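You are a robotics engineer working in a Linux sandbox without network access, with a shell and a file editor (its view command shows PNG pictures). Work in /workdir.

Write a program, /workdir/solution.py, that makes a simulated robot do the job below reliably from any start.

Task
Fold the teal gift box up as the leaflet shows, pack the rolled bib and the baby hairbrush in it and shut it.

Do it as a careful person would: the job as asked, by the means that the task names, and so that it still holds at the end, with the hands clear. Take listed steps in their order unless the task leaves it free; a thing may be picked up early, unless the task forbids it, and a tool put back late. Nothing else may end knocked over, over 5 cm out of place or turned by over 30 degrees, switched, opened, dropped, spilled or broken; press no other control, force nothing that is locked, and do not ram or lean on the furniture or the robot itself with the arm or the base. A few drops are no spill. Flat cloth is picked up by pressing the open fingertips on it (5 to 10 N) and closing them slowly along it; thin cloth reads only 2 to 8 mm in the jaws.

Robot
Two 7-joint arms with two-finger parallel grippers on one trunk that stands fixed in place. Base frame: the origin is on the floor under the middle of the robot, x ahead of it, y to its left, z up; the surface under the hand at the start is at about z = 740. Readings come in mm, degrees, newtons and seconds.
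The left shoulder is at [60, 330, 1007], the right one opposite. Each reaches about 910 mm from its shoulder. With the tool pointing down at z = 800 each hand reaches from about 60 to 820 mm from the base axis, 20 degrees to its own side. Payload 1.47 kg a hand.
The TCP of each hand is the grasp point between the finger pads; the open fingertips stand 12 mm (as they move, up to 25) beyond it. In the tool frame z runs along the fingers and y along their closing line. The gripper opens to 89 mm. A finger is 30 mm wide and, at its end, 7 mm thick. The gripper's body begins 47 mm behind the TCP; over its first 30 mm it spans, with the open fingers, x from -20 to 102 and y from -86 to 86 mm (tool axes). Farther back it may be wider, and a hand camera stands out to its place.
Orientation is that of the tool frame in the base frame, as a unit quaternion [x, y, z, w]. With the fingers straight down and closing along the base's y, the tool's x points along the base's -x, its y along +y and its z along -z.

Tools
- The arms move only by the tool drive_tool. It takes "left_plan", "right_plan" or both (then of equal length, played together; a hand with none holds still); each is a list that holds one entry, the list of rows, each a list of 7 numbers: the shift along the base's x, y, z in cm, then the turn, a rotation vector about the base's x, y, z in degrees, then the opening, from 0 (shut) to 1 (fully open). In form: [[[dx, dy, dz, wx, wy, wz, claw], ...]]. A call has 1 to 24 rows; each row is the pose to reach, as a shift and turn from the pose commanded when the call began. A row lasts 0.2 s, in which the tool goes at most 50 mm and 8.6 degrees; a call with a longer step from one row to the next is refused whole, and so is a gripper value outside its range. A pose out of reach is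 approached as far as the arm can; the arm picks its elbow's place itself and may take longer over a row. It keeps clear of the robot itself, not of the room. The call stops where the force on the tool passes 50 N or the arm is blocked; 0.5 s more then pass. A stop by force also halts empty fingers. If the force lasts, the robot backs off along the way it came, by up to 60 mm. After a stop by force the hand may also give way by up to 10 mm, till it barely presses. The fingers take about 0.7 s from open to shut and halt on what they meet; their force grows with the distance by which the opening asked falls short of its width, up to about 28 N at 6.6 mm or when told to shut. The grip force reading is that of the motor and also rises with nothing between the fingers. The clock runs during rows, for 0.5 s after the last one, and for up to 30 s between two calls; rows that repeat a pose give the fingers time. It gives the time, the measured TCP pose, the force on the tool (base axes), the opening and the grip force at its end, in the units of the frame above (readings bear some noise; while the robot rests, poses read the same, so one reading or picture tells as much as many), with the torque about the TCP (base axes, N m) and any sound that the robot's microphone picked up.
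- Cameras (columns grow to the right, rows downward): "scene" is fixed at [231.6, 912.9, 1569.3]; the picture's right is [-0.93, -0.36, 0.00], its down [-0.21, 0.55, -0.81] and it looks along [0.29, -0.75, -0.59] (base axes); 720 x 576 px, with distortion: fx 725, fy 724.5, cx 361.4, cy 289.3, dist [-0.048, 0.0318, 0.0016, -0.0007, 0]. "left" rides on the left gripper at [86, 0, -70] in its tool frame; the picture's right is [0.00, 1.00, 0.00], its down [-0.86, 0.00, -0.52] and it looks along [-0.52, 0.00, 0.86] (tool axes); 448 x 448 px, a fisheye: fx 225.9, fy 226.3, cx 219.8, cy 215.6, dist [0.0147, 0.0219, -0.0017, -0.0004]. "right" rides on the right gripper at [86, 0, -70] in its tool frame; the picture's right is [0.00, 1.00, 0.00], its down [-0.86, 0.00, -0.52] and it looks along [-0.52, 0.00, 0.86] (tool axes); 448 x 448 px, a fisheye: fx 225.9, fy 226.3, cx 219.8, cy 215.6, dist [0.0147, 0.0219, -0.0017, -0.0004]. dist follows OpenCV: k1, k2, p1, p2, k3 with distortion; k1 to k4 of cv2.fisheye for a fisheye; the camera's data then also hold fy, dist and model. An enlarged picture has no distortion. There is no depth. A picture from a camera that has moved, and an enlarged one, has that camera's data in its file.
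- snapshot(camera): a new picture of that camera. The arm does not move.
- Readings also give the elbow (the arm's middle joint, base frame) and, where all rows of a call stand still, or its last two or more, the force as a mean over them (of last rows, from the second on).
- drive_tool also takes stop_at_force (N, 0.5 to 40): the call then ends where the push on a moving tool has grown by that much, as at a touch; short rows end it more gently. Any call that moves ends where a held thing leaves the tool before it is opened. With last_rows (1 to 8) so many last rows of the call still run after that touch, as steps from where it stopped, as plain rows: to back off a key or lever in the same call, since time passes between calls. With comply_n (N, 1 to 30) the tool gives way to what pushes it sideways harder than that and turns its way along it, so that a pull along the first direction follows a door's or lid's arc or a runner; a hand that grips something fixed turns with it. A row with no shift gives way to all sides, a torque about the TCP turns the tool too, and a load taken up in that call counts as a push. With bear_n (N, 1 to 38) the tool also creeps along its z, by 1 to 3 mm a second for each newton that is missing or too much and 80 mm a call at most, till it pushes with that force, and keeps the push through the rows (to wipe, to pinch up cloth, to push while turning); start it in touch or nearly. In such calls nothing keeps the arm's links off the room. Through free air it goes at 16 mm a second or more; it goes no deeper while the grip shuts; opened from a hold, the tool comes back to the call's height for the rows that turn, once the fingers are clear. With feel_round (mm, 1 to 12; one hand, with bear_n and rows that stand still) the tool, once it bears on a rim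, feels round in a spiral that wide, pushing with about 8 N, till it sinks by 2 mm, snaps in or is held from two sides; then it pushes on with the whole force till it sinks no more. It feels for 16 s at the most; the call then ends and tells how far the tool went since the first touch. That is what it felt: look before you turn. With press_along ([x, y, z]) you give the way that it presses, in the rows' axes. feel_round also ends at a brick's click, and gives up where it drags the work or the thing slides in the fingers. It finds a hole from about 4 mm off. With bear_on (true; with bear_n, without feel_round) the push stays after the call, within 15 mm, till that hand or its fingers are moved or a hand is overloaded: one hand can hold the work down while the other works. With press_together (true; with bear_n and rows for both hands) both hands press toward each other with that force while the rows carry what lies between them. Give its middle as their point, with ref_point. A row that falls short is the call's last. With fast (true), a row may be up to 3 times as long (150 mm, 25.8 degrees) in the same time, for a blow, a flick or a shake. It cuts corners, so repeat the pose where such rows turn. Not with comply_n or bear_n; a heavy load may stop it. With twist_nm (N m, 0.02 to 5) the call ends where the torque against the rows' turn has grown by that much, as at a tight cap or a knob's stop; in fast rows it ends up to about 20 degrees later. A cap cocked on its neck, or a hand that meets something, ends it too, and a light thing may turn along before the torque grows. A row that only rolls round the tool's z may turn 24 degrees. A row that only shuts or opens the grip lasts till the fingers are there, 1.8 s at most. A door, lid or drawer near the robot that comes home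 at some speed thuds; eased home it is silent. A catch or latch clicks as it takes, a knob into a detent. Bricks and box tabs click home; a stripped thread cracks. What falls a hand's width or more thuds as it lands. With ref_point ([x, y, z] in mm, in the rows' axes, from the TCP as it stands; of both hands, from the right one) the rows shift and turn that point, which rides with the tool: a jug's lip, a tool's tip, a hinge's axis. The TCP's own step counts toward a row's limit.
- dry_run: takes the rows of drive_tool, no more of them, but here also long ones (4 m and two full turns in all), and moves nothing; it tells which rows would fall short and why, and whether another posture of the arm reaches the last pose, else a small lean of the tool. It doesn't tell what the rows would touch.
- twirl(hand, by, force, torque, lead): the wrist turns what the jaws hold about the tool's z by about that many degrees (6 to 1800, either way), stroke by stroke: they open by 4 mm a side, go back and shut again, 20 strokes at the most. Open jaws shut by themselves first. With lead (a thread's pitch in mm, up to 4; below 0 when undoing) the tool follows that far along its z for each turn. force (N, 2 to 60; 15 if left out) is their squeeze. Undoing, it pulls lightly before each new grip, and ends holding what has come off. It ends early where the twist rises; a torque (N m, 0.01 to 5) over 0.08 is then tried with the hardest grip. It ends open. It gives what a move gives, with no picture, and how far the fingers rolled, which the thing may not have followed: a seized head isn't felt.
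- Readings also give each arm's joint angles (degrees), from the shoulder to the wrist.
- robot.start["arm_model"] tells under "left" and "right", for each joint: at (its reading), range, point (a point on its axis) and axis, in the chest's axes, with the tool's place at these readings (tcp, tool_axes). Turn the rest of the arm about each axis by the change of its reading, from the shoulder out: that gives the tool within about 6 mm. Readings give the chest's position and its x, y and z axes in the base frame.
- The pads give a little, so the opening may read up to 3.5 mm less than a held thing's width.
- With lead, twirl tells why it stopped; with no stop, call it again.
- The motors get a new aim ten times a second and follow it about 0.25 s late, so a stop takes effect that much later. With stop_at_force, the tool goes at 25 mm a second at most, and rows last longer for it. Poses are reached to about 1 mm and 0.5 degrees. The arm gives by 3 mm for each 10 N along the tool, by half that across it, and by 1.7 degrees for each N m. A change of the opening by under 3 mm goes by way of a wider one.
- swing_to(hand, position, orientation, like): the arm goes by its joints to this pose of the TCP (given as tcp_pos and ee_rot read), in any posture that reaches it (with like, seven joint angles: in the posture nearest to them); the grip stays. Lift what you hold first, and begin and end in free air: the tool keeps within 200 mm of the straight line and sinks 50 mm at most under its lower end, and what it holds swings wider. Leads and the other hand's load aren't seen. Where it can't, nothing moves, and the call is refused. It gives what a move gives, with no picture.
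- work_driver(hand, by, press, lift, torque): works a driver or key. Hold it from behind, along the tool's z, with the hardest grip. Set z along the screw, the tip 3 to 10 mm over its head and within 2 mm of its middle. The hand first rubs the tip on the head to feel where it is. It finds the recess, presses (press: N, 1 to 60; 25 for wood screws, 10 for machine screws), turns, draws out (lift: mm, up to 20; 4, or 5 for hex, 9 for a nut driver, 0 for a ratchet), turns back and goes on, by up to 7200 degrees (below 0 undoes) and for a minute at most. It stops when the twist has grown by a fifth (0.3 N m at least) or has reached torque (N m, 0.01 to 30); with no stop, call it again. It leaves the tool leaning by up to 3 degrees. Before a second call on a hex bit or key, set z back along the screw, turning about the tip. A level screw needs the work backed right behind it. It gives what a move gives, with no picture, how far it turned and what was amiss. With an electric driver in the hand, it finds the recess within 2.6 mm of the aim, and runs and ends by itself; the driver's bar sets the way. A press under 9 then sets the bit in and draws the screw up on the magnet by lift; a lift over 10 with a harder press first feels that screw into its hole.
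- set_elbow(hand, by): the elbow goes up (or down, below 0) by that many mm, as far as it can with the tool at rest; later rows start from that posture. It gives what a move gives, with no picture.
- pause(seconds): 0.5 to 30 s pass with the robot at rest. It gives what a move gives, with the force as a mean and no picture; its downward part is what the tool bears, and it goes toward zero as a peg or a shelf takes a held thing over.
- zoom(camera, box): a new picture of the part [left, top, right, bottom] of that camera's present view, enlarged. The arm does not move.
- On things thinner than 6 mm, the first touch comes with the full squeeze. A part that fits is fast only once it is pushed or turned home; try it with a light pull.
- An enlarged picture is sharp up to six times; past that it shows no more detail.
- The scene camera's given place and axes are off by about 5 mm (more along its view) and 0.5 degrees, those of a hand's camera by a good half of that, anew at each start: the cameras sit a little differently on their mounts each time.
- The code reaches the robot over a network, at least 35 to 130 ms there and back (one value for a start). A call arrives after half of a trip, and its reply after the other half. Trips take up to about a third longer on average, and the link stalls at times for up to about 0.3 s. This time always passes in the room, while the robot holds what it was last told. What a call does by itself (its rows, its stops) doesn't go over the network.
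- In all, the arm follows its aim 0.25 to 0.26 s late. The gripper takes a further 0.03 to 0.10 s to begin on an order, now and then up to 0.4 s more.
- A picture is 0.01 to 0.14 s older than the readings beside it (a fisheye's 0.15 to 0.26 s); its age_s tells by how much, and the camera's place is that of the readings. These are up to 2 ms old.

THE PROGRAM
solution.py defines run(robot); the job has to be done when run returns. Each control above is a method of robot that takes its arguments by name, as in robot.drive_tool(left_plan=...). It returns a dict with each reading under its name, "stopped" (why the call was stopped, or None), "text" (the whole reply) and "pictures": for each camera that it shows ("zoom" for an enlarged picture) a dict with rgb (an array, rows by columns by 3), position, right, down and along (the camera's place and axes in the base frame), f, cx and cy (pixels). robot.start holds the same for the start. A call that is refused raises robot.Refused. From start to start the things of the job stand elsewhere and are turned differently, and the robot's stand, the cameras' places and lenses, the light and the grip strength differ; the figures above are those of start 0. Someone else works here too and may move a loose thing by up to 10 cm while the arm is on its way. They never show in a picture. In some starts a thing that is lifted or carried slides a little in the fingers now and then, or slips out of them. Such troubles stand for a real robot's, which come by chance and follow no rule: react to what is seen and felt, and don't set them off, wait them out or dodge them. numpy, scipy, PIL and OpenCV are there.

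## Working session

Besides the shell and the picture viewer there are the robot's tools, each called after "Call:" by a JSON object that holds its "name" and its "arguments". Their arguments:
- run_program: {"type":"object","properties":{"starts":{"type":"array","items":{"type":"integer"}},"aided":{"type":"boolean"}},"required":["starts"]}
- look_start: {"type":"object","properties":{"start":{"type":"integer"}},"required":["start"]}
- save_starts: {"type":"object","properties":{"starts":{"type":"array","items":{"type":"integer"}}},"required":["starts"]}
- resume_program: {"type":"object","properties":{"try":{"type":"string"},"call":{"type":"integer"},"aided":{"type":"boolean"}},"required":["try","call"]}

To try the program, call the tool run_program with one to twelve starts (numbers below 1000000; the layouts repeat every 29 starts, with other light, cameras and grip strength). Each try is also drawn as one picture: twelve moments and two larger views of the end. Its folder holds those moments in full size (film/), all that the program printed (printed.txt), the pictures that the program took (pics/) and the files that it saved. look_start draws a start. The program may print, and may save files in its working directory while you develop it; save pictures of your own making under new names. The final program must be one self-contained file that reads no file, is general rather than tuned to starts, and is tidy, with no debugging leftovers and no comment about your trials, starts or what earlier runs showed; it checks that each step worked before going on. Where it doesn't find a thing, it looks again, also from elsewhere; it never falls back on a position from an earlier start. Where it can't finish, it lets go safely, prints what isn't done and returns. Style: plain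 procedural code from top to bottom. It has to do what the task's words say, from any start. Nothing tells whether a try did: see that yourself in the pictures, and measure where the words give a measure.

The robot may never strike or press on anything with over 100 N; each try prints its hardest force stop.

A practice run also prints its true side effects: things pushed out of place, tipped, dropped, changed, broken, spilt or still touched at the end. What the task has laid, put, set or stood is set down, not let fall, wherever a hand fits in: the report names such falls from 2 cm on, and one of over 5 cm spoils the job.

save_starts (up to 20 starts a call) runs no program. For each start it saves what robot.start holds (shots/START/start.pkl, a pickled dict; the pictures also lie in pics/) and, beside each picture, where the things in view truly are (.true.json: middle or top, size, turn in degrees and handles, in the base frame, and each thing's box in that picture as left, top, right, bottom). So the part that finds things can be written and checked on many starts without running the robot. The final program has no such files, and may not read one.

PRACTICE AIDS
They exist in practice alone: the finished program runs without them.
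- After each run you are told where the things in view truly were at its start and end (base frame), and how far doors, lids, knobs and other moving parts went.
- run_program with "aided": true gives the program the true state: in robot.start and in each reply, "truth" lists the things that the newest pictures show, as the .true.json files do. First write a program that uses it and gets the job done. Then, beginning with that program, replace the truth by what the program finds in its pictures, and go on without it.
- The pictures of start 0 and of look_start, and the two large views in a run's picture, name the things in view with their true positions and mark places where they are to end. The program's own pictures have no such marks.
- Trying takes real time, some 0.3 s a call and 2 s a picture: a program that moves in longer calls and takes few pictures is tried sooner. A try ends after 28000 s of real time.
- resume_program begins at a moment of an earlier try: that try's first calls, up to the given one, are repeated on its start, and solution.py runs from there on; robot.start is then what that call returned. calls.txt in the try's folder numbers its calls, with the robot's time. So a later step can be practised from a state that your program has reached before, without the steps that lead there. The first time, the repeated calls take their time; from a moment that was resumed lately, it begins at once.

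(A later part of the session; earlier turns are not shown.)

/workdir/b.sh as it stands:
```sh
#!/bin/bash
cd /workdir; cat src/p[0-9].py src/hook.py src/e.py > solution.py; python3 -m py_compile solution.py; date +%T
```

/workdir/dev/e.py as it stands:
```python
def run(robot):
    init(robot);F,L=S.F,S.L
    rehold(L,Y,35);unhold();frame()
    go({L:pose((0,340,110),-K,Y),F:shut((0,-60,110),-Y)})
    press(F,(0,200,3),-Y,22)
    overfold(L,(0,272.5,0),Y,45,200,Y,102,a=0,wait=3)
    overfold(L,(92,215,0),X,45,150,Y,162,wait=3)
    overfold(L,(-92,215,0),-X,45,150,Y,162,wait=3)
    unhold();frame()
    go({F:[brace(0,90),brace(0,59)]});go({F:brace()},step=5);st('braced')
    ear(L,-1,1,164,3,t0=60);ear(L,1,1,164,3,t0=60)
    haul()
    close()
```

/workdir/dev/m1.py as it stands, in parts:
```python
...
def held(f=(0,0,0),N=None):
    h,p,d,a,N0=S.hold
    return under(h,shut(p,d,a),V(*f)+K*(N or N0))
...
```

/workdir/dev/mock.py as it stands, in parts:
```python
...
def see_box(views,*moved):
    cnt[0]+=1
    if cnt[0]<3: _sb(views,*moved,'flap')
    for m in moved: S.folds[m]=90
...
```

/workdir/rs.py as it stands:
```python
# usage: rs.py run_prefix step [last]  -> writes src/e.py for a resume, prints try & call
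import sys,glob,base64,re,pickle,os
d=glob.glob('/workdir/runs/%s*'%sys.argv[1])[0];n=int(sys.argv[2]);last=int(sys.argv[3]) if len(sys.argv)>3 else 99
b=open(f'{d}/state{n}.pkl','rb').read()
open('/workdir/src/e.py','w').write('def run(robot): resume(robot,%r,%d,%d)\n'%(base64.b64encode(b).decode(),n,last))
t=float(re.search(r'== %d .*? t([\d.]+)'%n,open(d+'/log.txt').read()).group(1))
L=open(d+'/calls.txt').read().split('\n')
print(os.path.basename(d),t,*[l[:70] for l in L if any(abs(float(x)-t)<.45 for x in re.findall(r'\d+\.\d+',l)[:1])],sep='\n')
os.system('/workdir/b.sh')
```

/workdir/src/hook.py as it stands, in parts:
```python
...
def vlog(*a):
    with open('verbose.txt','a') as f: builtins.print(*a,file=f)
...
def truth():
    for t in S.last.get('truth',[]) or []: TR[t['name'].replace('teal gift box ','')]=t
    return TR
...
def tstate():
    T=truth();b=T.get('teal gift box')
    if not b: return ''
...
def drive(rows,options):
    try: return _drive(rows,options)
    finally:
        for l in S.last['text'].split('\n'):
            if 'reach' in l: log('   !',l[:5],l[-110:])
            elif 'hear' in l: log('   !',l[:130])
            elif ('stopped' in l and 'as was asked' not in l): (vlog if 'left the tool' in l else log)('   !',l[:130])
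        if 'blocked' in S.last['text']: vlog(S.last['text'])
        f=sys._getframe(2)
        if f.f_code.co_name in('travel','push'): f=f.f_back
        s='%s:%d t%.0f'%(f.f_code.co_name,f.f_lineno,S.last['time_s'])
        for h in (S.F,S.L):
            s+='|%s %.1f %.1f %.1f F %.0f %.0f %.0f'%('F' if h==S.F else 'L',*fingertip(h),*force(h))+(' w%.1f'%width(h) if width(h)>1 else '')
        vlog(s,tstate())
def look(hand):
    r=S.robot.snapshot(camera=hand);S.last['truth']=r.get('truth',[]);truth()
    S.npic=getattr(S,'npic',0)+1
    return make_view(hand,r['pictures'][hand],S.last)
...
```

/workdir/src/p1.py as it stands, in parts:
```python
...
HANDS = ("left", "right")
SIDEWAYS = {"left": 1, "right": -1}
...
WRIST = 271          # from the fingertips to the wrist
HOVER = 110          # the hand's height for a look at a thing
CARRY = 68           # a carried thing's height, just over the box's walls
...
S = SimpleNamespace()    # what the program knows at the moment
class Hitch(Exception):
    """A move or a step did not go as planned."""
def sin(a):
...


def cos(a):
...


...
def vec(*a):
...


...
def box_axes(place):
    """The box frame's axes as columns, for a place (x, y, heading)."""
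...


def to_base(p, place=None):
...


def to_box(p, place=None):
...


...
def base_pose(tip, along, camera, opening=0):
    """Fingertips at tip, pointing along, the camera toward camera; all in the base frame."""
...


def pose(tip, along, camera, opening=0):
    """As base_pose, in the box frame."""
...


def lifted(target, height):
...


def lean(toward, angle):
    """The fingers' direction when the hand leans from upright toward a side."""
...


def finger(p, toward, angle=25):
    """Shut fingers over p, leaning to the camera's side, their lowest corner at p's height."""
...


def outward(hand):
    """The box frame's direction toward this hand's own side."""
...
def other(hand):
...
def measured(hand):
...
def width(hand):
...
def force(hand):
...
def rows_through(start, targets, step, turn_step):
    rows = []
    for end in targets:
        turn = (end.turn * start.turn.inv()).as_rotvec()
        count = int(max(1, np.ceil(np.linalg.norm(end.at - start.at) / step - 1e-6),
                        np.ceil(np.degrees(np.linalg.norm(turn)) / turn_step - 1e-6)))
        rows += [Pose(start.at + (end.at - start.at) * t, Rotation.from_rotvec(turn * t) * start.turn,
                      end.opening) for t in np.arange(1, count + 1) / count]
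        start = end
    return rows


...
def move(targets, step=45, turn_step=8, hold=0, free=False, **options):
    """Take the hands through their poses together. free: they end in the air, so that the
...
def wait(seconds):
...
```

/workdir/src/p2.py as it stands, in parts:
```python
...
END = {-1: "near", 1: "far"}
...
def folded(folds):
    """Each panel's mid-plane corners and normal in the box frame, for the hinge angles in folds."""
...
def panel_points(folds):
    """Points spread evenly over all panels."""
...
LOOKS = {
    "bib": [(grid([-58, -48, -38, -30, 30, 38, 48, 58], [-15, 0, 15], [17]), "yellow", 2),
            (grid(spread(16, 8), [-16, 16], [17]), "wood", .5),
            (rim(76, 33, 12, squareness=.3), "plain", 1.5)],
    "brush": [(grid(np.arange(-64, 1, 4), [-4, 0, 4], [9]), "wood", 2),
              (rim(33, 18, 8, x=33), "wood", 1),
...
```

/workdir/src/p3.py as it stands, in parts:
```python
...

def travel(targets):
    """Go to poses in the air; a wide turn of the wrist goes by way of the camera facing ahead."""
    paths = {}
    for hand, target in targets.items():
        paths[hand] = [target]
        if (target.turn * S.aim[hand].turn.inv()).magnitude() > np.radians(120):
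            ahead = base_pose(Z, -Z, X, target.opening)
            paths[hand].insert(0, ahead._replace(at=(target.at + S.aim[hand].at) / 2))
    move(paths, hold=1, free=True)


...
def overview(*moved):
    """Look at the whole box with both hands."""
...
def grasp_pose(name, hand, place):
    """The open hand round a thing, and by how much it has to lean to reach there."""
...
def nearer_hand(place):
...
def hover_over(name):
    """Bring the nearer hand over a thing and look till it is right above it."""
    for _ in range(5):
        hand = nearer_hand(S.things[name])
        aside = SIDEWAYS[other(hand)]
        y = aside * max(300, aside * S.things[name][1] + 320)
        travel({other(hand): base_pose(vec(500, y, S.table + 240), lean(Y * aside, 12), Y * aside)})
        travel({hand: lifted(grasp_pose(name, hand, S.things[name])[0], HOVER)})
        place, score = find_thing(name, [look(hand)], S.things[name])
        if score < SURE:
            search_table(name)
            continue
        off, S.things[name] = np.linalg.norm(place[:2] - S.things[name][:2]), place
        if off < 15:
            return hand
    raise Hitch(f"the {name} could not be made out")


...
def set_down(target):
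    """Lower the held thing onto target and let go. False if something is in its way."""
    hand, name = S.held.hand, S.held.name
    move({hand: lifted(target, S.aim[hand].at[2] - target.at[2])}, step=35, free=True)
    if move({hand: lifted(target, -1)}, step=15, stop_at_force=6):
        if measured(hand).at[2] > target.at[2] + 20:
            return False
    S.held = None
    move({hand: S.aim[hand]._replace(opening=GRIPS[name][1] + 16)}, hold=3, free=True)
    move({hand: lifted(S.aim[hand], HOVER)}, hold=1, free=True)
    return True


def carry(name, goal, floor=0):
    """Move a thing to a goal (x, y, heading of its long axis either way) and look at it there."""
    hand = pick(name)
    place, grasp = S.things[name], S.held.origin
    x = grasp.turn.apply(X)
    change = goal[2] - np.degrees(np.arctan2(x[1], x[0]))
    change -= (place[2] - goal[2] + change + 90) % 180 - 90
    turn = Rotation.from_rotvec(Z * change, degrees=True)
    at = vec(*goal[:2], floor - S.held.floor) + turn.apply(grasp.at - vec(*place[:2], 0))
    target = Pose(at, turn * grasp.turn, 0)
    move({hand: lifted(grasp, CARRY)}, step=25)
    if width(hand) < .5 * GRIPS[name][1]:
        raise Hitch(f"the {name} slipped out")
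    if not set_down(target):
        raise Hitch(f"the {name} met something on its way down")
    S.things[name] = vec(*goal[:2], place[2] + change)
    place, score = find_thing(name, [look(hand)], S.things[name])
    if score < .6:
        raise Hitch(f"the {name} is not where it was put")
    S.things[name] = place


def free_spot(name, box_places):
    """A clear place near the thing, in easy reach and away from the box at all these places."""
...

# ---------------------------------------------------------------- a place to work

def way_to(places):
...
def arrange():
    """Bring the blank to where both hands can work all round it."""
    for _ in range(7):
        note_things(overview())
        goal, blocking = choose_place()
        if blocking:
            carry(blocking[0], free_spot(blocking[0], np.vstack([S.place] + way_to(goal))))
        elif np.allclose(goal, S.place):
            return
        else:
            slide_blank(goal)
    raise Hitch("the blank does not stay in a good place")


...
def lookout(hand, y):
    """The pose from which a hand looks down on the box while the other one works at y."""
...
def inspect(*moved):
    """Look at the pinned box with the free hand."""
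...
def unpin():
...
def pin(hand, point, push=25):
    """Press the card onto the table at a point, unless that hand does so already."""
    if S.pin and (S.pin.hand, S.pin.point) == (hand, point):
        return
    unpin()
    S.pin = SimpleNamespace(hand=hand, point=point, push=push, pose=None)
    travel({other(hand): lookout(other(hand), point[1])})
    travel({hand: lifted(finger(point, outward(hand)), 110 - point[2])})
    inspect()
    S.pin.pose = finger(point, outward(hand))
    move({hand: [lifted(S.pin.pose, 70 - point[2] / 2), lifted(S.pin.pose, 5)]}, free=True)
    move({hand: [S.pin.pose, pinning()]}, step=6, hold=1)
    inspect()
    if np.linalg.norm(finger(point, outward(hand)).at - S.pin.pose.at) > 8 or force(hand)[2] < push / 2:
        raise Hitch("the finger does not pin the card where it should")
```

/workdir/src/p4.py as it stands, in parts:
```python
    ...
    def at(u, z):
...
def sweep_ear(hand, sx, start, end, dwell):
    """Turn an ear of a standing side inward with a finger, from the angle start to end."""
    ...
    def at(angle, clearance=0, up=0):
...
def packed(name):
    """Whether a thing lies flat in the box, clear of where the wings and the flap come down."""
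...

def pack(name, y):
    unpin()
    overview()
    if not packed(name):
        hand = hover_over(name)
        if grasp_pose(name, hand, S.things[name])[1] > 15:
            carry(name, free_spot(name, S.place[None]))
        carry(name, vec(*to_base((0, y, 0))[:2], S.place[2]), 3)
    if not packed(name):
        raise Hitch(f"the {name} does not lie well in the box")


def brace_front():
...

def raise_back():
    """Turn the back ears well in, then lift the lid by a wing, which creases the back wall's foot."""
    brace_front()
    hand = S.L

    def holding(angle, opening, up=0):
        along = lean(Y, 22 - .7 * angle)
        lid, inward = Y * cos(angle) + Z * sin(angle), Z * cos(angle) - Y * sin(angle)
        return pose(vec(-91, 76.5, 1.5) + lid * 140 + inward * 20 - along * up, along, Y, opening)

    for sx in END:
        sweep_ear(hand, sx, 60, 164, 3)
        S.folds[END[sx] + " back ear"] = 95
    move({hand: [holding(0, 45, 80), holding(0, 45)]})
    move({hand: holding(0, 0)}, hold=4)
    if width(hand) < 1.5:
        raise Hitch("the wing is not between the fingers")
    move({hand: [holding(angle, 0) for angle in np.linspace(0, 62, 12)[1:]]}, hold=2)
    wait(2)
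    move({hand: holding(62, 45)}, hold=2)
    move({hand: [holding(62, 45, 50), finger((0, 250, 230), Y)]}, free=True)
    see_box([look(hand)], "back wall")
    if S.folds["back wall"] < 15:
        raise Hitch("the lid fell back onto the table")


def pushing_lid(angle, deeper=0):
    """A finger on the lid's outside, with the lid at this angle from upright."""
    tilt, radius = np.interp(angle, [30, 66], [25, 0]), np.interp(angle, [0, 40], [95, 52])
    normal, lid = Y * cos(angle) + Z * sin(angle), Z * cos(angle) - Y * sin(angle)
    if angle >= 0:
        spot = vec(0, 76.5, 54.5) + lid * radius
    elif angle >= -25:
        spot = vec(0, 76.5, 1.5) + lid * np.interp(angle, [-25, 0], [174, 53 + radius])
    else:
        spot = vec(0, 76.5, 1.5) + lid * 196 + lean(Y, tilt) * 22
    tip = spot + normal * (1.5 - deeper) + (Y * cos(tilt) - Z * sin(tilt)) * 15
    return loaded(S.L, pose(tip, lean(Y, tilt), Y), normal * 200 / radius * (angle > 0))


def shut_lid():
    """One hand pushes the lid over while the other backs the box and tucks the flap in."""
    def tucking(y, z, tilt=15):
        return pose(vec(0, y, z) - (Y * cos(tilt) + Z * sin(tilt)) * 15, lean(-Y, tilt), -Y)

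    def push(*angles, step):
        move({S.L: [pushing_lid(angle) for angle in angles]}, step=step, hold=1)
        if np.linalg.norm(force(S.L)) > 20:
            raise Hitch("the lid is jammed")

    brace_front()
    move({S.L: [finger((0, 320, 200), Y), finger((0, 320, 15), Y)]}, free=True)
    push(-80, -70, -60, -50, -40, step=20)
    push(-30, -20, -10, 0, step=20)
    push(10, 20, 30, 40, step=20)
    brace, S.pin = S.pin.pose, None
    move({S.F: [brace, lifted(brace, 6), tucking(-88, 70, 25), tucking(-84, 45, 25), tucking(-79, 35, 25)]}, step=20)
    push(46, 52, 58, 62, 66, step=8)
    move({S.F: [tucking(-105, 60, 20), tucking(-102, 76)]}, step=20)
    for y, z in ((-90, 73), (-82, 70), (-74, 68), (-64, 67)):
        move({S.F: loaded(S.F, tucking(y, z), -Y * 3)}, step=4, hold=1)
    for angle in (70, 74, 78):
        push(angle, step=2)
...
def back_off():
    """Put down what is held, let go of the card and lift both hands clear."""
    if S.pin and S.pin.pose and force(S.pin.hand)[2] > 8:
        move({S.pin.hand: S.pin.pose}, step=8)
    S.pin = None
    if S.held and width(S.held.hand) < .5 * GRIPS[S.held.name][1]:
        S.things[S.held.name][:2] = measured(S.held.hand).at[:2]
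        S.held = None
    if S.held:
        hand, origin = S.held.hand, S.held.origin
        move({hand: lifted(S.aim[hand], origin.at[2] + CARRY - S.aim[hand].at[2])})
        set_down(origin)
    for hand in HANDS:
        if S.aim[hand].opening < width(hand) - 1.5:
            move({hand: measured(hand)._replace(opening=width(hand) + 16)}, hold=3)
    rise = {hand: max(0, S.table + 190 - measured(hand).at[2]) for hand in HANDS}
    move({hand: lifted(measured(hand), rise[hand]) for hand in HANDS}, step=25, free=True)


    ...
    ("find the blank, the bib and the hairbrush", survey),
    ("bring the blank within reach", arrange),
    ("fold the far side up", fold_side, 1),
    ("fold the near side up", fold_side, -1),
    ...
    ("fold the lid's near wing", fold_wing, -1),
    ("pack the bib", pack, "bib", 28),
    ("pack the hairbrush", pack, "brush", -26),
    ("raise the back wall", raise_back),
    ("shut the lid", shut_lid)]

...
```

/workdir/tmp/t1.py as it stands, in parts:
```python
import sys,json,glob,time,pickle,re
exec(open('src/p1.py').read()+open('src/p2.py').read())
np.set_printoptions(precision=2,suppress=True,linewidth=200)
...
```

```bash
cd /workdir && python3 - <<'E'
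import re
def sub(f,a,b):
    s=open(f).read(); assert s.count(a)==1,(f,a,s.count(a)); open(f,'w').write(s.replace(a,b))
sub('src/p3.py','''def travel(targets):
    """Go to poses in the air; a wide turn of the wrist goes by way of the camera facing ahead."""
    paths = {}
    for hand, target in targets.items():
        paths[hand] = [target]
        if (target.turn * S.aim[hand].turn.inv()).magnitude() > np.radians(120):
            ahead = base_pose(Z, -Z, X, target.opening)
            paths[hand].insert(0, ahead._replace(at=(target.at + S.aim[hand].at) / 2))
    move(paths, hold=1, free=True)
''','''def way_over(start, target):
    """The poses on the way to target, high enough to pass over the box.
    A wide turn of the wrist goes by way of the camera facing ahead."""
    points = to_base(np.vstack([corners for corners, _ in folded(S.folds).values()] + [panel_points(S.folds)]))
    apart = np.linalg.norm((points[:, None] - np.linspace(start.at, target.at, 20))[..., :2], axis=2)
    height = points[apart.min(1) < 110, 2].max(initial=S.table) + 36
    way = [lifted(end, max(0, height - end.at[2])) for end in (start, target)]
    if (target.turn * start.turn.inv()).magnitude() > np.radians(120):
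        way.insert(1, base_pose(Z, -Z, X, target.opening)._replace(at=(way[0].at + way[1].at) / 2))
    return way + [target]


def travel(targets):
    """Go to poses in the air; a hand that draws back to its own side goes first."""
    def draws_back(hand):
        start, end = (p.at - p.turn.apply(Z * WRIST) for p in (S.aim[hand], targets[hand]))
        return (end - start)[1] * SIDEWAYS[hand] > 0

    first = [hand for hand in targets if draws_back(hand)]
    for hands in (first, [hand for hand in targets if hand not in first]):
        if hands:
            move({hand: way_over(S.aim[hand], targets[hand]) for hand in hands}, hold=1, free=True)
''')
sub('src/p3.py','''    travel({other(hand): lookout(other(hand), point[1])})
    travel({hand: lifted(finger(point, outward(hand)), 110 - point[2])})
    inspect()
''','''    travel({other(hand): lookout(other(hand), point[1]),
            hand: lifted(finger(point, outward(hand)), 110 - point[2])})
    inspect()
''')
sub('src/p3.py','''        travel({other(hand): base_pose(vec(500, y, S.table + 240), lean(Y * aside, 12), Y * aside)})
        travel({hand: lifted(grasp_pose(name, hand, S.things[name])[0], HOVER)})
''','''        travel({other(hand): base_pose(vec(500, y, S.table + 240), lean(Y * aside, 12), Y * aside),
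                hand: lifted(grasp_pose(name, hand, S.things[name])[0], HOVER)})
''')
sub('src/p3.py','''    move({hand: lifted(target, S.aim[hand].at[2] - target.at[2])}, step=35, free=True)
    if move''','''    move({hand: way_over(S.aim[hand], lifted(target, CARRY))}, step=35, free=True)
    if move''')
sub('src/p3.py','''    move({hand: lifted(grasp, CARRY)}, step=25)
''','''    move({hand: lifted(grasp, 12)}, step=6)
    move({hand: lifted(grasp, CARRY)}, step=20)
''')
sub('src/p4.py','''def pack(name, y):
    unpin()
    overview()
    if not packed(name):
        hand = hover_over(name)
        if grasp_pose(name, hand, S.things[name])[1] > 15:
            carry(name, free_spot(name, S.place[None]))
        carry(name, vec(*to_base((0, y, 0))[:2], S.place[2]), 3)
''','''def pack(name, y):
    unpin()
    overview()
    if not packed(name):
        hover_over(name)
        bring_near(name)
        carry(name, vec(*to_base((0, y, 0))[:2], S.place[2]), 3)
''')
sub('src/p3.py','''# ---------------------------------------------------------------- a place to work
''','''def bring_near(name):
    """Move a thing that only a leaning hand reaches to where an upright one can take it."""
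    if grasp_pose(name, nearer_hand(S.things[name]), S.things[name])[1] > 15:
        carry(name, free_spot(name, S.place[None]))


# ---------------------------------------------------------------- a place to work
''')
s=open('src/p4.py').read()
a=s.index('def raise_back():'); b=s.index('def pushing_lid(')
c=s.index('def shut_lid():'); d=s.index('    push(10, 20, 30, 40, step=20)')
pl=s[b:c]
new_raise='''def push_lid(*angles, step):
    move({S.L: [pushing_lid(angle) for angle in angles]}, step=step, hold=1)
    if np.linalg.norm(force(S.L)) > 20:
        raise Hitch("the lid is jammed")


def stand_lid_up():
    """Get behind the leaning lid and push it upright, and the back wall with it."""
    angles = [angle for angle in range(-80, 1, 10) if angle > S.folds["back wall"] - 112]
    behind = pushing_lid(angles[0])
    behind = behind._replace(at=behind.at + box_axes(S.place) @ Y * 35)
    travel({S.L: behind})
    push_lid(*angles[:-4], step=20)
    push_lid(*angles[-4:], step=20)


def haul_lid():
    """Lift the lid off the table by a wing, which creases the back wall's foot."""
    def holding(angle, opening, up=0):
        along = lean(Y, 22 - .7 * angle)
        lid, inward = Y * cos(angle) + Z * sin(angle), Z * cos(angle) - Y * sin(angle)
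        return pose(vec(-91, 76.5, 1.5) + lid * 140 + inward * 20 - along * up, along, Y, opening)

    move({S.L: [holding(0, 45, 80), holding(0, 45)]})
    move({S.L: holding(0, 0)}, hold=4)
    if width(S.L) < 1.5:
        raise Hitch("the wing is not between the fingers")
    move({S.L: [holding(angle, 0) for angle in np.linspace(0, 62, 12)[1:]]}, hold=2)
    wait(4)
    move({S.L: holding(62, 45)}, hold=2)
    move({S.L: [holding(62, 45, 50), finger((0, 250, 230), Y)]}, free=True)
    S.folds["back wall"] = 18
    see_box([look(S.L)], "back wall")
    if S.folds["back wall"] < 9:
        raise Hitch("the lid fell back onto the table")


def raise_back():
    """Turn the back ears well in and fold the back wall up against them. Let go, it leans back."""
    brace_front()
    if S.folds.get("back wall", 0) < 9:
        for sx in END:
            sweep_ear(S.L, sx, 60, 164, 3)
            S.folds[END[sx] + " back ear"] = 95
        haul_lid()
    stand_lid_up()
    wait(3)
    move({S.L: [pushing_lid(angle) for angle in range(-10, -61, -10)]
          + [finger((0, 320, 80), Y), finger((0, 300, 230), Y)]}, step=25, free=True)
    S.folds["back wall"] = 38
    inspect("back wall", "lid")
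    if S.folds["back wall"] < 22:
        raise Hitch("the back wall has not taken its crease")


'''
shut='''def shut_lid():
    """One hand pushes the lid over while the other backs the box and tucks the flap in."""
    def tucking(y, z, tilt=15):
        return pose(vec(0, y, z) - (Y * cos(tilt) + Z * sin(tilt)) * 15, lean(-Y, tilt), -Y)

    brace_front()
    stand_lid_up()
'''
s=s[:a]+pl+new_raise+shut+s[d:]
s=re.sub(r'(?<![\w_])push\((?=[\w-])','push_lid(',s)
s=s.replace('''    ("pack the bib", pack, "bib", 28),
    ("pack the hairbrush", pack, "brush", -26),
    ("raise the back wall", raise_back),
''','''    ("fold the back wall up", raise_back),
    ("pack the bib", pack, "bib", 28),
    ("pack the hairbrush", pack, "brush", -26),
''').replace('''    ("bring the blank within reach", arrange),
''','''    ("bring the blank and the things within reach", arrange),
''')
s=s.replace('''    rise = {hand: max(0, S.table + 190 - measured(hand).at[2]) for hand in HANDS}
    move({hand: lifted(measured(hand), rise[hand]) for hand in HANDS}, step=25, free=True)
''','''    for hand in sorted(HANDS, key=lambda hand: -measured(hand).at[2]):
        up = lifted(measured(hand), max(0, S.table + 250 - measured(hand).at[2]))
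        aside = np.clip(200 - up.at[1] * SIDEWAYS[hand], 0, 90) * SIDEWAYS[hand]
        move({hand: [up, up._replace(at=up.at + Y * aside)]}, step=25, free=True)
''')
open('src/p4.py','w').write(s)
sub('src/p3.py','''        elif np.allclose(goal, S.place):
            return
''','''        elif np.allclose(goal, S.place):
            for name in LOOKS:
                bring_near(name)
            return
''')
sub('src/p1.py','''    rows = []
    for end in targets:
''','''    rows = []
    for end in targets:
''')
sub('src/hook.py','''        vlog(s,tstate())
''','''        if S.held:
            t=truth().get({'bib':'rolled bib','brush':'baby hairbrush'}[S.held.name])
            if t: s+='|held %.0f %.0f %.0f t%.0f g%.0f'%(*to_box(t['centre']),t['tilt'],S.last[S.held.hand+'_grip_force'])
        vlog(s,tstate())
''')
sub('src/hook.py',"in('travel','push')","in('travel','push_lid')")
E
grep -n "push_lid(" src/p4.py; sed -n '/^def rows_through/,/return rows/p' src/p1.py; cat dev/mock.py | head -80
```

```text
264:def push_lid(*angles, step):
276:    push_lid(*angles[:-4], step=20)
277:    push_lid(*angles[-4:], step=20)
326:    push_lid(10, 20, 30, 40, step=20)
329:    push_lid(46, 52, 58, 62, 66, step=8)
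334:        push_lid(angle, step=2)
336:    push_lid(82, 86, 90, step=2)
def rows_through(start, targets, step, turn_step):
    rows = []
    for end in targets:
        turn = (end.turn * start.turn.inv()).as_rotvec()
        count = int(max(1, np.ceil(np.linalg.norm(end.at - start.at) / step - 1e-6),
                        np.ceil(np.degrees(np.linalg.norm(turn)) / turn_step - 1e-6)))
        rows += [Pose(start.at + (end.at - start.at) * t, Rotation.from_rotvec(turn * t) * start.turn,
                      end.opening) for t in np.arange(1, count + 1) / count]
        start = end
    return rows
import os,sys,json,glob,pickle
os.makedirs('/workdir/tmp/mock',exist_ok=True);os.chdir('/workdir/tmp/mock');os.system('rm -f *.txt')
exec(open('/workdir/solution.py').read())
st=pickle.load(open('/workdir/shots/2/start.pkl','rb'))
class R:
    class Refused(Exception): pass
    start=st
    def __init__(s): s.r=dict(st);s.r['text']='';s.r['stopped']=None;s.n=0;s.pics=['000_left','000_right','005_left','006_right']
    def out(s): s.r['time_s']+=1;return dict(s.r)
    def drive_tool(s,**k):
        for h in HANDS:
            if h+'_plan' in k:
                P=np.array(k[h+'_plan'][0]);assert len(P)<=24 and np.isfinite(P).all()
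                Q=np.r_[np.zeros((1,7)),P];assert np.linalg.norm(np.diff(Q[:,:3],axis=0),axis=1).max()<=5
                Rr=Rotation.from_rotvec(Q[:,3:6],degrees=True);assert (Rr[1:]*Rr[:-1].inv()).magnitude().max()<np.radians(8.6)
                s.r[h+'_tcp_pos']=list(s.r[h+'_tcp_pos']+P[-1,:3]*10);s.r[h+'_ee_rot']=list((Rr[-1]*Rotation.from_quat(s.r[h+'_ee_rot'])).as_quat())
                s.r[h+'_grip_width']=max(P[-1,6]*88.6,{'bib':47,'brush':16}.get(getattr(S,'cur',0),3))
                s.r[h+'_force']=[0,0,15]
        s.r['text']='click';return s.out()
    def swing_to(s,hand,position,orientation,like): s.r[hand+'_tcp_pos']=position;s.r[hand+'_ee_rot']=orientation;return s.out()
    def pause(s,seconds): return s.out()
    def snapshot(s,camera):
        f='/workdir/runs/048_start2/pics/'+s.pics[s.n if s.n<4 else 2+(camera=='right')];s.n+=1
        p=json.load(open(f+'.json'));p['rgb']=cv2.imread(f+'.png')[...,::-1];return {'pictures':{camera:p}}
_sb=see_box;cnt=[0]
def see_box(views,*moved):
    cnt[0]+=1
    if cnt[0]<3: _sb(views,*moved,'flap')
    for m in moved: S.folds[m]=90
_ft2=find_thing
def find_thing(name,views,near=None):
    S.cur=name if near is not None else 0
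    return (S.things[name].copy(),.9) if name in S.things else _ft2(name,views,near)
r=R();run(r);print(r.n,r.r['time_s'])
```

```bash
cd /workdir && python3 - <<'E'
def sub(f,a,b):
    s=open(f).read(); assert s.count(a)==1,(f,a,s.count(a)); open(f,'w').write(s.replace(a,b))
sub('src/p4.py','''    angles = [angle for angle in range(-80, 1, 10) if angle > S.folds["back wall"] - 112]
    behind = pushing_lid(angles[0])
    behind = behind._replace(at=behind.at + box_axes(S.place) @ Y * 35)
    travel({S.L: behind})
    push_lid(*angles[:-4], step=20)
    push_lid(*angles[-4:], step=20)
''','''    angles = [angle for angle in range(-80, 1, 10) if angle > S.folds["back wall"] - 112]
    behind = pushing_lid(angles[0])
    travel({S.L: behind._replace(at=behind.at + box_axes(S.place) @ Y * 35)})
    push_lid(*angles, step=20)
''')
E
echo > src/e.py; ./b.sh; python3 dev/mock.py; tail -5 tmp/mock/log.txt | cut -c1-200; python3 rs.py 052 13
```

```text
00:18:42
== 15 pack the hairbrush t221.0 
== 16 shut the lid t234.0 
# The box is folded, packed and shut.
== end t261 
# 49 261.0
00:18:50
052_start0
371.1
210 371.1 s drive_tool
211 371.1 s snapshot
```

Call:
{"name": "resume_program", "arguments": {"try": "052_start0", "call": 211, "aided": true}}

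```text
start 0: the program ran to its end; ended at 585 s after 119 calls; force stops 0; side effects: none; picture: runs/053_start0/film.png
truly, at the start (base frame, mm): teal gift box middle [609.0, -131.0, 741.0], turned -7.0 degrees; rolled bib middle [717.0, 280.0, 753.0], turned 29.0 degrees; teal gift box inside top [609.0, -130.0, 743.0], turned -7.0 degrees; baby hairbrush middle [629.0, -412.0, 752.0], turned 24.0 degrees; teal gift box left front ear middle [475.0, -218.0, 741.0], turned to -0.0 degrees (shut 90.0, open 0.0); teal gift box inner wall middle [590.0, -293.0, 741.0], turned to -0.0 degrees (shut 90.0, open 0.0); teal gift box wall top middle [593.0, -264.0, 741.0], turned to -0.0 degrees (shut 90.0, open 0.0); teal gift box front wall middle [597.0, -234.0, 741.0], turned to -0.0 degrees (shut 90.0, open 0.0); teal gift box left lid wing middle [522.0, 85.0, 741.0], turned to 0.0 degrees (shut 90.0, open 0.0); teal gift box left back ear middle [499.0, -15.0, 741.0], turned to 0.0 degrees (shut 90.0, open 0.0); teal gift box left side middle [487.0, -117.0, 741.0], turned to 0.0 degrees (shut 90.0, open 0.0); teal gift box lid middle [633.0, 68.0, 741.0], turned to 0.0 degrees (shut 90.0, open 0.0); thumb nut middle [525.0, -560.0, 748.0], turned 90.0 degrees; teal gift box back wall middle [622.0, -29.0, 741.0], turned to -0.0 degrees (shut 90.0, open 0.0); teal gift box right front ear middle [719.0, -248.0, 741.0], turned to -0.0 degrees (shut 90.0, open 0.0); teal gift box lid flap middle [644.0, 161.0, 741.0], turned to 0.0 degrees (shut 90.0, open 0.0)
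truly, at the end (base frame, mm): teal gift box wall top middle [553.0, -201.0, 795.0], turned to 90.2 degrees (shut 90.0, open 0.0); teal gift box lid middle [554.0, -121.0, 792.0], turned to 93.8 degrees (shut 90.0, open 0.0); teal gift box inner wall middle [553.0, -198.0, 768.0], turned to 90.1 degrees (shut 90.0, open 0.0); teal gift box front wall middle [553.0, -204.0, 768.0], turned to 89.5 degrees (shut 90.0, open 0.0); teal gift box back wall middle [555.0, -50.0, 768.0], turned to 88.1 degrees (shut 90.0, open 0.0); teal gift box lid flap middle [553.0, -193.0, 768.0], turned to 84.9 degrees (shut 90.0, open 0.0); teal gift box left lid wing middle [462.0, -122.0, 772.0], turned to 90.5 degrees (shut 90.0, open 0.0); teal gift box right side middle [651.0, -129.0, 768.0], turned to 89.7 degrees (shut 90.0, open 0.0); teal gift box left side middle [457.0, -126.0, 768.0], turned to 89.7 degrees (shut 90.0, open 0.0); leaflet middle [915.0, -131.0, 873.0], turned -100.0 degrees; thumb nut middle [525.0, -560.0, 748.0], turned 90.0 degrees
truly, parts that move: teal gift box left front ear turns from 90 (shut) to 0 (open) degrees: -0 at the start, -6.8 to 143.4 on the way, 89.6 at the end; teal gift box inner wall turns from 90 (shut) to 0 (open) degrees: -0 at the start, -0 to 108.2 on the way, 90.1 at the end; teal gift box wall top turns from 90 (shut) to 0 (open) degrees: -0 at the start, -0.1 to 147.7 on the way, 90.2 at the end; teal gift box front wall turns from 90 (shut) to 0 (open) degrees: -0 at the start, -0.1 to 90.5 on the way, 89.5 at the end; teal gift box left lid wing turns from 90 (shut) to 0 (open) degrees: 0 at the start, 0 to 158.3 on the way, 90.5 at the end; teal gift box left back ear turns from 90 (shut) to 0 (open) degrees: 0 at the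 start, -6.8 to 163.7 on the way, 92.7 at the end; teal gift box left side turns from 90 (shut) to 0 (open) degrees: 0 at the start, 0 to 91.3 on the way, 89.7 at the end; teal gift box lid turns from 90 (shut) to 0 (open) degrees: 0 at the start, -8.1 to 93.8 on the way, 93.8 at the end
```

```bash
cd /workdir && cut -c1-230 runs/053*/log.txt; grep -E "^(carry|pick|set_down|stand_lid|haul|raise_back|shut_lid)" runs/053*/verbose.txt | sed -E 's/fw=90 //; s/wt=.. //; s/iw=.. //; s/[nf]s=.. //g; s/[nf]fe=.. //g' | cut -c1-200
```

```text
== 13 fold the back wall up t371.1 |box 1 -2 2 y0.9 t0 fw=90 wt=84 iw=96 f=58 ns=89 nfe=90 nbe=81 nw=91 fs=89 ffe=90 fbe=80 fw=94
  see(pin) t379 [ 552.7 -121.1    0.2] n232 mis 0/3577 err 0.7 -1.1 y0.2 fs=89/89 fw=94/93 f=53/58 fw=89/90 ns=92/89 nw=90/91
  see(pin) t383 [ 552.9 -122.1   -0.1] n236 mis 0/3540 err 0.9 -1.1 y-0.1 fs=89/89 fw=94/93 f=53/58 fw=90/90 ns=93/89 nw=90/91
  see(haul_lid) t419 [ 553.9 -122.6   -0.1] n414 mis 2/2139 err -0.1 0.4 y-0.1 bw=19/19 fs=90/89 fw=95/93 f=50/58 fw=89/90 ns=89/89 nw=89/91
  see(raise_back) t438 [ 554.8 -124.4   -0. ] n230 mis 0/3929 err 0.8 -1.4 y-0.0 bw=36/37 fs=90/89 fw=93/93 f=50/58 fw=90/90 lid=1/0 ns=89/89 nw=90/91
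== 14 pack the bib t437.8 |box -1 1 1 y0.0 t0 fw=90 wt=88 iw=91 bw=37 f=58 ns=89 nfe=90 nbe=95 nw=91 fs=89 ffe=90 fbe=96 fw=93
  see(pack) t444 [ 552.8 -122.9   -0.3] n616 mis 0/2244 0/2121 err -0.2 0.1 y-0.3 bw=35/36 fs=89/89 fw=93/93 f=57/58 fw=90/90 lid=3/0 ns=90/89 nw=92/91
  find bib [714.  279.3  27.5] 1.00 err [-3.  -0.7] -1
  find bib [712.8 278.3  31.4] 1.00 err [-4.2 -1.7] 2
  find bib [713.8 276.2  32.5] 1.00 err [-3.2 -3.8] 3
  find bib [553.5 -93.   -2.5] 1.00 err [-4.5  3. ] -0
== 15 pack the hairbrush t470.1 |box 0 -0 1 y0.3 t0 fw=90 wt=88 iw=91 bw=36 f=58 ns=89 nfe=90 nbe=95 nw=91 fs=89 ffe=90 fbe=96 fw=93
  see(pack) t476 [ 552.8 -122.2   -0.3] n606 mis 4/2030 30/1877 err -0.2 0.8 y-0.3 bw=36/36 fs=89/89 fw=94/93 f=57/58 fw=88/90 lid=2/0 ns=90/89 nw=92/91
  find brush [ 631.2 -411.6  201.8] 0.85 err [2.2 0.4] -2
  find brush [ 631.7 -411.5  201.7] 0.85 err [2.7 0.5] -2
  find brush [ 633.2 -410.6  202.1] 0.83 err [4.2 1.4] -2
  find brush [ 544.7 -147.7  181.3] 0.82 err [-3.3  2.3] 0
== 16 shut the lid t500.8 |box 0 -1 1 y0.3 t0 fw=90 wt=88 iw=91 bw=36 f=58 ns=89 nfe=90 nbe=95 nw=91 fs=89 ffe=90 fbe=96 fw=93
  see(pin) t509 [ 553.2 -124.    -0.3] n228 mis 83/3293 err 0.2 -1.0 y-0.3 bw=35/36 fs=89/89 fw=94/93 f=57/58 fw=90/90 lid=3/0 ns=89/89 nw=92/91
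  see(pin) t514 [ 553.7 -123.8   -0.3] n236 mis 98/3242 err 0.7 -0.8 y-0.3 bw=36/36 fs=89/89 fw=94/93 f=57/58 fw=89/90 lid=2/0 ns=89/89 nw=92/91
  see(shut_lid) t558 [ 554.1 -126.6   -0.7] n354 mis 8/850 75/1503 err 0.1 0.4 y0.3 bw=89/88 fs=90/90 fw=90/93 f=88/85 fw=87/90 lid=110/94 ns=88/90 nw=90/90
  see(shut_lid) t558 [ 554.4 -126.6   -0.8] n358 mis 8/851 75/1506 err 0.4 0.4 y0.2 bw=88/88 fs=89/90 fw=90/93 f=88/85 fw=88/90 lid=110/94 ns=87/90 nw=90/90
# Could not shut the lid: the box does not look as it should
  see(pin) t567 [ 554.7 -127.8   -0.7] n306 mis 117/2136 err 0.7 -0.8 y0.3 bw=89/88 fs=88/90 fw=90/93 f=88/85 fw=88/90 lid=110/94 ns=87/90 nw=90/90
  see(pin) t567 [ 554.5 -126.1   -0.7] n314 mis 139/2204 err 0.5 0.9 y0.3 bw=85/88 fs=90/90 fw=90/93 f=88/85 fw=86/90 lid=109/94 ns=81/90 nw=90/90
# Could not shut the lid: the box does not look as it should
  see(pin) t574 [ 554.4 -126.6   -0.7] n286 mis 138/2172 err 0.4 0.4 y0.3 bw=84/88 fs=89/90 fw=90/93 f=88/85 fw=87/90 lid=109/94 ns=81/90 nw=90/90
  see(pin) t574 [ 556.  -126.5   -0.6] n280 mis 136/2195 err 2.0 0.5 y0.4 bw=85/88 fs=86/90 fw=90/93 f=88/85 fw=87/90 lid=109/94 ns=79/90 nw=90/90
# Could not shut the lid: the box does not look as it should
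  see(pin) t581 [ 554.9 -125.6   -0.7] n306 mis 148/2237 err 0.9 1.4 y0.3 bw=85/88 fs=84/90 fw=90/93 f=88/85 fw=85/90 lid=109/94 ns=78/90 nw=90/90
  see(pin) t581 [ 554.9 -125.5   -0.7] n306 mis 180/2275 err 0.8 1.5 y0.3 bw=85/88 fs=80/90 fw=90/93 f=88/85 fw=85/90 lid=109/94 ns=76/90 nw=90/90
# Could not shut the lid: the box does not look as it should
== end |box -1 -1 1 y-0.3 t0 fw=90 wt=90 iw=90 bw=88 lid=94 f=85 ns=90 nfe=90 nbe=93 nw=90 fs=90 ffe=90 fbe=93 fw=93
haul_lid:1254 t406|F 0.1 -60.5 61.9 F -1 1 19|L -89.9 216.4 22.6 F -0 0 -0 w44.5 |box -1 1 2 y0.1 t0 f=58 nbe=95 nw=91 fbe=96 fw=93
haul_lid:1255 t407|F 0.3 -61.1 61.9 F -0 0 18|L -89.8 215.8 22.5 F -2 -1 1 w2.8 |box 0 1 2 y0.1 t0 f=58 nbe=95 nw=90 fbe=96 fw=93
haul_lid:1258 t410|F 1.4 -63.2 61.8 F 2 -2 18|L -90.6 129.9 133.9 F -3 5 0 w2.8 |box 1 -1 4 y0.1 t2 bw=62 lid=-8 f=58 nbe=95 nw=90 fbe=96 fw=93
haul_lid:1260 t416|F 1.3 -62.5 61.9 F 2 -1 17|L -90.4 124.4 135.0 F -0 -1 1 w44.8 |box 1 -2 1 y0.1 t0 bw=19 lid=-2 f=58 nbe=95 nw=91 fbe=96 fw=93
haul_lid:1261 t419|F 1.3 -62.5 61.9 F 2 -2 17|L 0.5 248.1 235.9 F 1 0 0 |box 1 -1 1 y0.1 t0 bw=19 lid=-2 f=58 nbe=95 nw=91 fbe=96 fw=93
stand_lid_up:1243 t422|F 0.2 -62.0 61.9 F 2 -1 18|L -0.3 310.4 10.5 F 0 0 -0 |box 0 -0 1 y0.1 t0 bw=19 lid=-2 f=58 nbe=95 nw=91 fbe=96 fw=93
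stand_lid_up:1244 t427|F 0.1 -62.0 61.9 F 2 -2 17|L 0.2 91.7 141.3 F -0 1 0 |box 0 -0 2 y0.1 t0 bw=84 lid=8 f=58 nbe=95 nw=91 fbe=96 fw=93
raise_back:1278 t435|F -0.0 -61.9 61.9 F 2 -1 17|L -0.3 299.4 234.4 F -0 -0 -0 |box 0 -0 1 y0.1 t0 bw=37 f=58 nbe=95 nw=91 fbe=96 fw=93
pick:760 t450|F -52.3 -177.3 239.8 F -1 0 1|L 157.6 402.9 76.4 F 0 1 -0 w71.0 |box 0 -0 1 y0.3 t0 bw=36 f=58 nbe=95 nw=91 fbe=96 fw=93
pick:769 t454|F -52.3 -177.3 239.8 F -1 -0 -1|L 158.7 399.8 6.0 F 0 -0 0 w71.0 |box 0 -0 1 y0.3 t0 bw=36 f=58 nbe=95 nw=91 fbe=96 fw=93
pick:772 t456|F -52.3 -177.3 239.8 F -1 -0 0|L 158.7 399.8 1.4 F 0 -0 3 w48.0 |box 0 -0 1 y0.3 t0 bw=36 f=58 nbe=95 nw=91 fbe=96 fw=93
carry:803 t457|F -52.3 -177.3 239.8 F 0 -0 -1|L 158.7 399.2 12.1 F 1 0 -0 w48.0|held 164 402 24 t1 g28 |box 0 -0 1 y0.3 t0 bw=36 f=58 nbe=95 nw=91 fbe=96 fw=93
carry:804 t458|F -52.2 -177.2 239.8 F -0 -0 -0|L 159.0 399.6 68.8 F -0 -0 -0 w48.0|held 164 403 80 t1 g28 |box 0 -0 1 y0.3 t0 bw=36 f=58 nbe=95 nw=91 fbe=96 fw=93
set_down:783 t463|F -52.1 -177.0 239.7 F -1 0 -0|L 1.1 28.7 72.9 F -0 -0 0 w48.0|held 7 29 84 t1 g28 |box 0 -0 1 y0.3 t0 bw=36 f=58 nbe=95 nw=91 fbe=96 fw=93
set_down:784 t467|F -52.2 -177.0 239.8 F 0 0 1|L -0.4 27.4 4.6 F -1 1 2 w48.0|held 5 27 16 t1 g27 |box 0 -0 1 y0.3 t0 bw=36 f=58 nbe=95 nw=91 fbe=96 fw=93
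set_down:788 t469|F -52.1 -177.0 239.8 F -0 1 1|L -0.5 27.2 6.2 F -0 -0 -1 w63.4 |box 0 -0 1 y0.3 t0 bw=36 f=58 nbe=95 nw=91 fbe=96 fw=93
set_down:789 t470|F -52.1 -177.0 239.7 F 0 -0 -0|L -0.9 27.2 115.6 F -0 0 -0 w63.4 |box 0 -0 1 y0.3 t0 bw=36 f=58 nbe=95 nw=91 fbe=96 fw=93
pick:760 t485|F 92.1 -285.1 73.4 F 1 -0 0 w40.0|L -55.6 421.1 239.7 F -0 0 -1 |box 0 -1 1 y0.3 t0 bw=36 f=58 nbe=95 nw=91 fbe=96 fw=93
pick:769 t488|F 93.1 -282.4 2.7 F -0 1 1 w40.0|L -55.6 421.2 239.7 F -0 0 -0 |box 0 -1 1 y0.3 t0 bw=36 f=58 nbe=95 nw=91 fbe=96 fw=93
pick:772 t490|F 93.1 -282.4 1.6 F -0 -0 0 w16.8|L -55.6 421.1 239.7 F 0 -0 0 |box 0 -1 1 y0.3 t0 bw=36 f=58 nbe=95 nw=91 fbe=96 fw=93
carry:803 t491|F 93.7 -283.1 13.6 F 1 0 -0 w16.8|L -55.6 421.1 239.7 F 0 0 0|held 78 -290 24 t0 g28 |box 0 -1 1 y0.3 t0 bw=36 f=58 nbe=95 nw=91 fbe=96 fw=93
carry:804 t492|F 92.6 -282.4 69.4 F 0 -1 -0 w16.8|L -55.6 421.0 239.7 F 0 -0 0|held 77 -290 80 t0 g28 |box 0 -1 1 y0.3 t0 bw=36 f=58 nbe=95 nw=91 fbe=96 fw=93
set_down:783 t495|F 11.0 -25.1 71.9 F -0 1 -0 w16.8|L -55.7 421.2 239.7 F -1 -1 -0|held -7 -26 83 t0 g29 |box 0 -1 1 y0.3 t0 bw=36 f=58 nbe=95 nw=91 fbe=96 fw=93
set_down:784 t498|F 12.6 -26.8 4.4 F -0 1 1 w16.8|L -55.6 421.1 239.7 F -1 0 0|held -5 -28 16 t0 g28 |box 0 -1 1 y0.3 t0 bw=36 f=58 nbe=95 nw=91 fbe=96 fw=93
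set_down:788 t500|F 12.5 -26.9 3.9 F 1 0 1 w31.7|L -55.6 421.1 239.7 F -0 -1 1 |box 0 -1 1 y0.3 t0 bw=36 f=58 nbe=95 nw=91 fbe=96 fw=93
set_down:789 t501|F 13.3 -27.1 114.1 F -1 -1 -1 w31.7|L -55.6 421.0 239.7 F 0 -0 -1 |box 0 -1 1 y0.3 t0 bw=36 f=58 nbe=95 nw=91 fbe=96 fw=93
stand_lid_up:1243 t518|F -0.2 -61.9 61.6 F 0 0 17|L -0.7 301.0 39.9 F -1 0 0 |box -1 1 1 y0.3 t0 bw=36 f=58 nbe=95 nw=91 fbe=96 fw=93
stand_lid_up:1244 t521|F -0.3 -62.3 61.5 F 0 -1 16|L 0.7 92.0 144.0 F 0 1 -0 |box -1 1 2 y0.3 t0 bw=86 lid=6 f=58 nbe=95 nw=91 fbe=96 fw=93
shut_lid:1293 t523|F -0.3 -62.2 61.5 F 1 -1 16|L 0.4 57.1 91.7 F -0 1 3 |box -1 1 1 y0.3 t0 bw=91 lid=40 f=58 nbe=95 nw=90 fbe=96 fw=93
shut_lid:1295 t525|F -0.6 -91.6 29.4 F 0 -0 0|L 0.6 57.4 91.4 F -0 0 3 |box -1 1 1 y0.3 t0 bw=91 lid=40 f=58 nbe=95 nw=90 fbe=96 fw=93
shut_lid:1296 t527|F 0.2 -92.1 29.6 F 0 -2 -1|L -0.3 44.8 76.0 F 1 1 2 |box -1 -0 1 y0.3 t0 bw=91 lid=66 f=58 nbe=95 nw=90 fbe=96 fw=93
shut_lid:1297 t528|F 0.1 -115.5 72.7 F -0 0 -1|L -0.9 43.8 75.9 F -1 1 2 |box -2 -1 1 y0.3 t0 bw=91 lid=66 f=58 nbe=95 nw=90 fbe=96 fw=93
shut_lid:1299 t530|F -0.5 -101.6 69.4 F 1 -1 -0|L -0.8 44.6 76.8 F -2 2 4 |box -2 -1 1 y0.3 t0 bw=90 lid=65 f=63 nbe=95 nw=90 fbe=96 fw=93
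shut_lid:1299 t531|F -0.0 -94.5 66.4 F 1 -2 0|L -0.6 45.2 78.0 F -1 3 6 |box -1 -1 1 y0.3 t0 bw=90 lid=64 f=75 nbe=95 nw=90 fbe=96 fw=93
shut_lid:1299 t533|F 0.2 -86.5 64.7 F -1 -3 -1|L -0.4 45.5 78.8 F -3 4 6 |box -1 -1 1 y0.3 t0 bw=91 lid=62 f=87 nbe=95 nw=90 fbe=96 fw=93
shut_lid:1299 t534|F 0.3 -77.1 62.4 F 1 -3 0|L -0.1 45.8 79.4 F -3 4 8 |box -1 -1 1 y0.3 t0 bw=91 lid=61 f=100 nbe=95 nw=90 fbe=96 fw=93
shut_lid:1301 t535|F -0.3 -77.3 61.4 F 2 -3 -0|L 1.1 44.4 78.9 F -3 4 10 |box 0 -2 1 y0.3 t0 bw=91 lid=62 f=102 nbe=95 nw=90 fbe=96 fw=93
shut_lid:1301 t536|F -0.2 -77.1 61.1 F 2 -3 1|L 1.5 43.0 76.2 F -4 5 11 |box 0 -2 1 y0.3 t0 bw=91 lid=65 f=107 nbe=95 nw=90 fbe=96 fw=93
shut_lid:1301 t538|F 0.0 -76.6 62.6 F -1 -3 0|L 1.7 41.8 69.8 F 1 2 6 |box 1 -3 1 y-0.7 t0 bw=90 lid=74 f=112 nbe=95 nw=90 fbe=96 fw=93
shut_lid:1302 t539|F 0.0 -124.2 71.3 F -0 0 -1|L 1.3 41.5 68.0 F 1 1 5 |box 0 -3 1 y-0.7 t0 fw=89 bw=89 lid=76 f=97 nbe=95 nw=90 fbe=96 fw=93
shut_lid:1303 t540|F 0.1 -123.8 71.2 F 1 -1 -0|L 0.5 40.7 56.5 F 1 1 4 |box 0 -3 1 y-0.7 t0 bw=88 lid=91 f=88 nbe=93 nw=90 fbe=93 fw=93
shut_lid:1304 t542|F 0.0 -123.8 71.3 F -0 -1 0|L 0.6 39.6 55.6 F -1 0 9 |box 0 -3 1 y-0.7 t0 bw=89 lid=92 f=87 nbe=94 nw=90 fbe=94 fw=93
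shut_lid:1306 t550|F 0.1 -123.8 71.2 F -1 -1 0|L -0.6 40.3 113.9 F 0 -1 -0 |box 0 -3 1 y-0.7 t0 bw=88 lid=94 f=85 nbe=93 nw=90 fbe=93 fw=93
```

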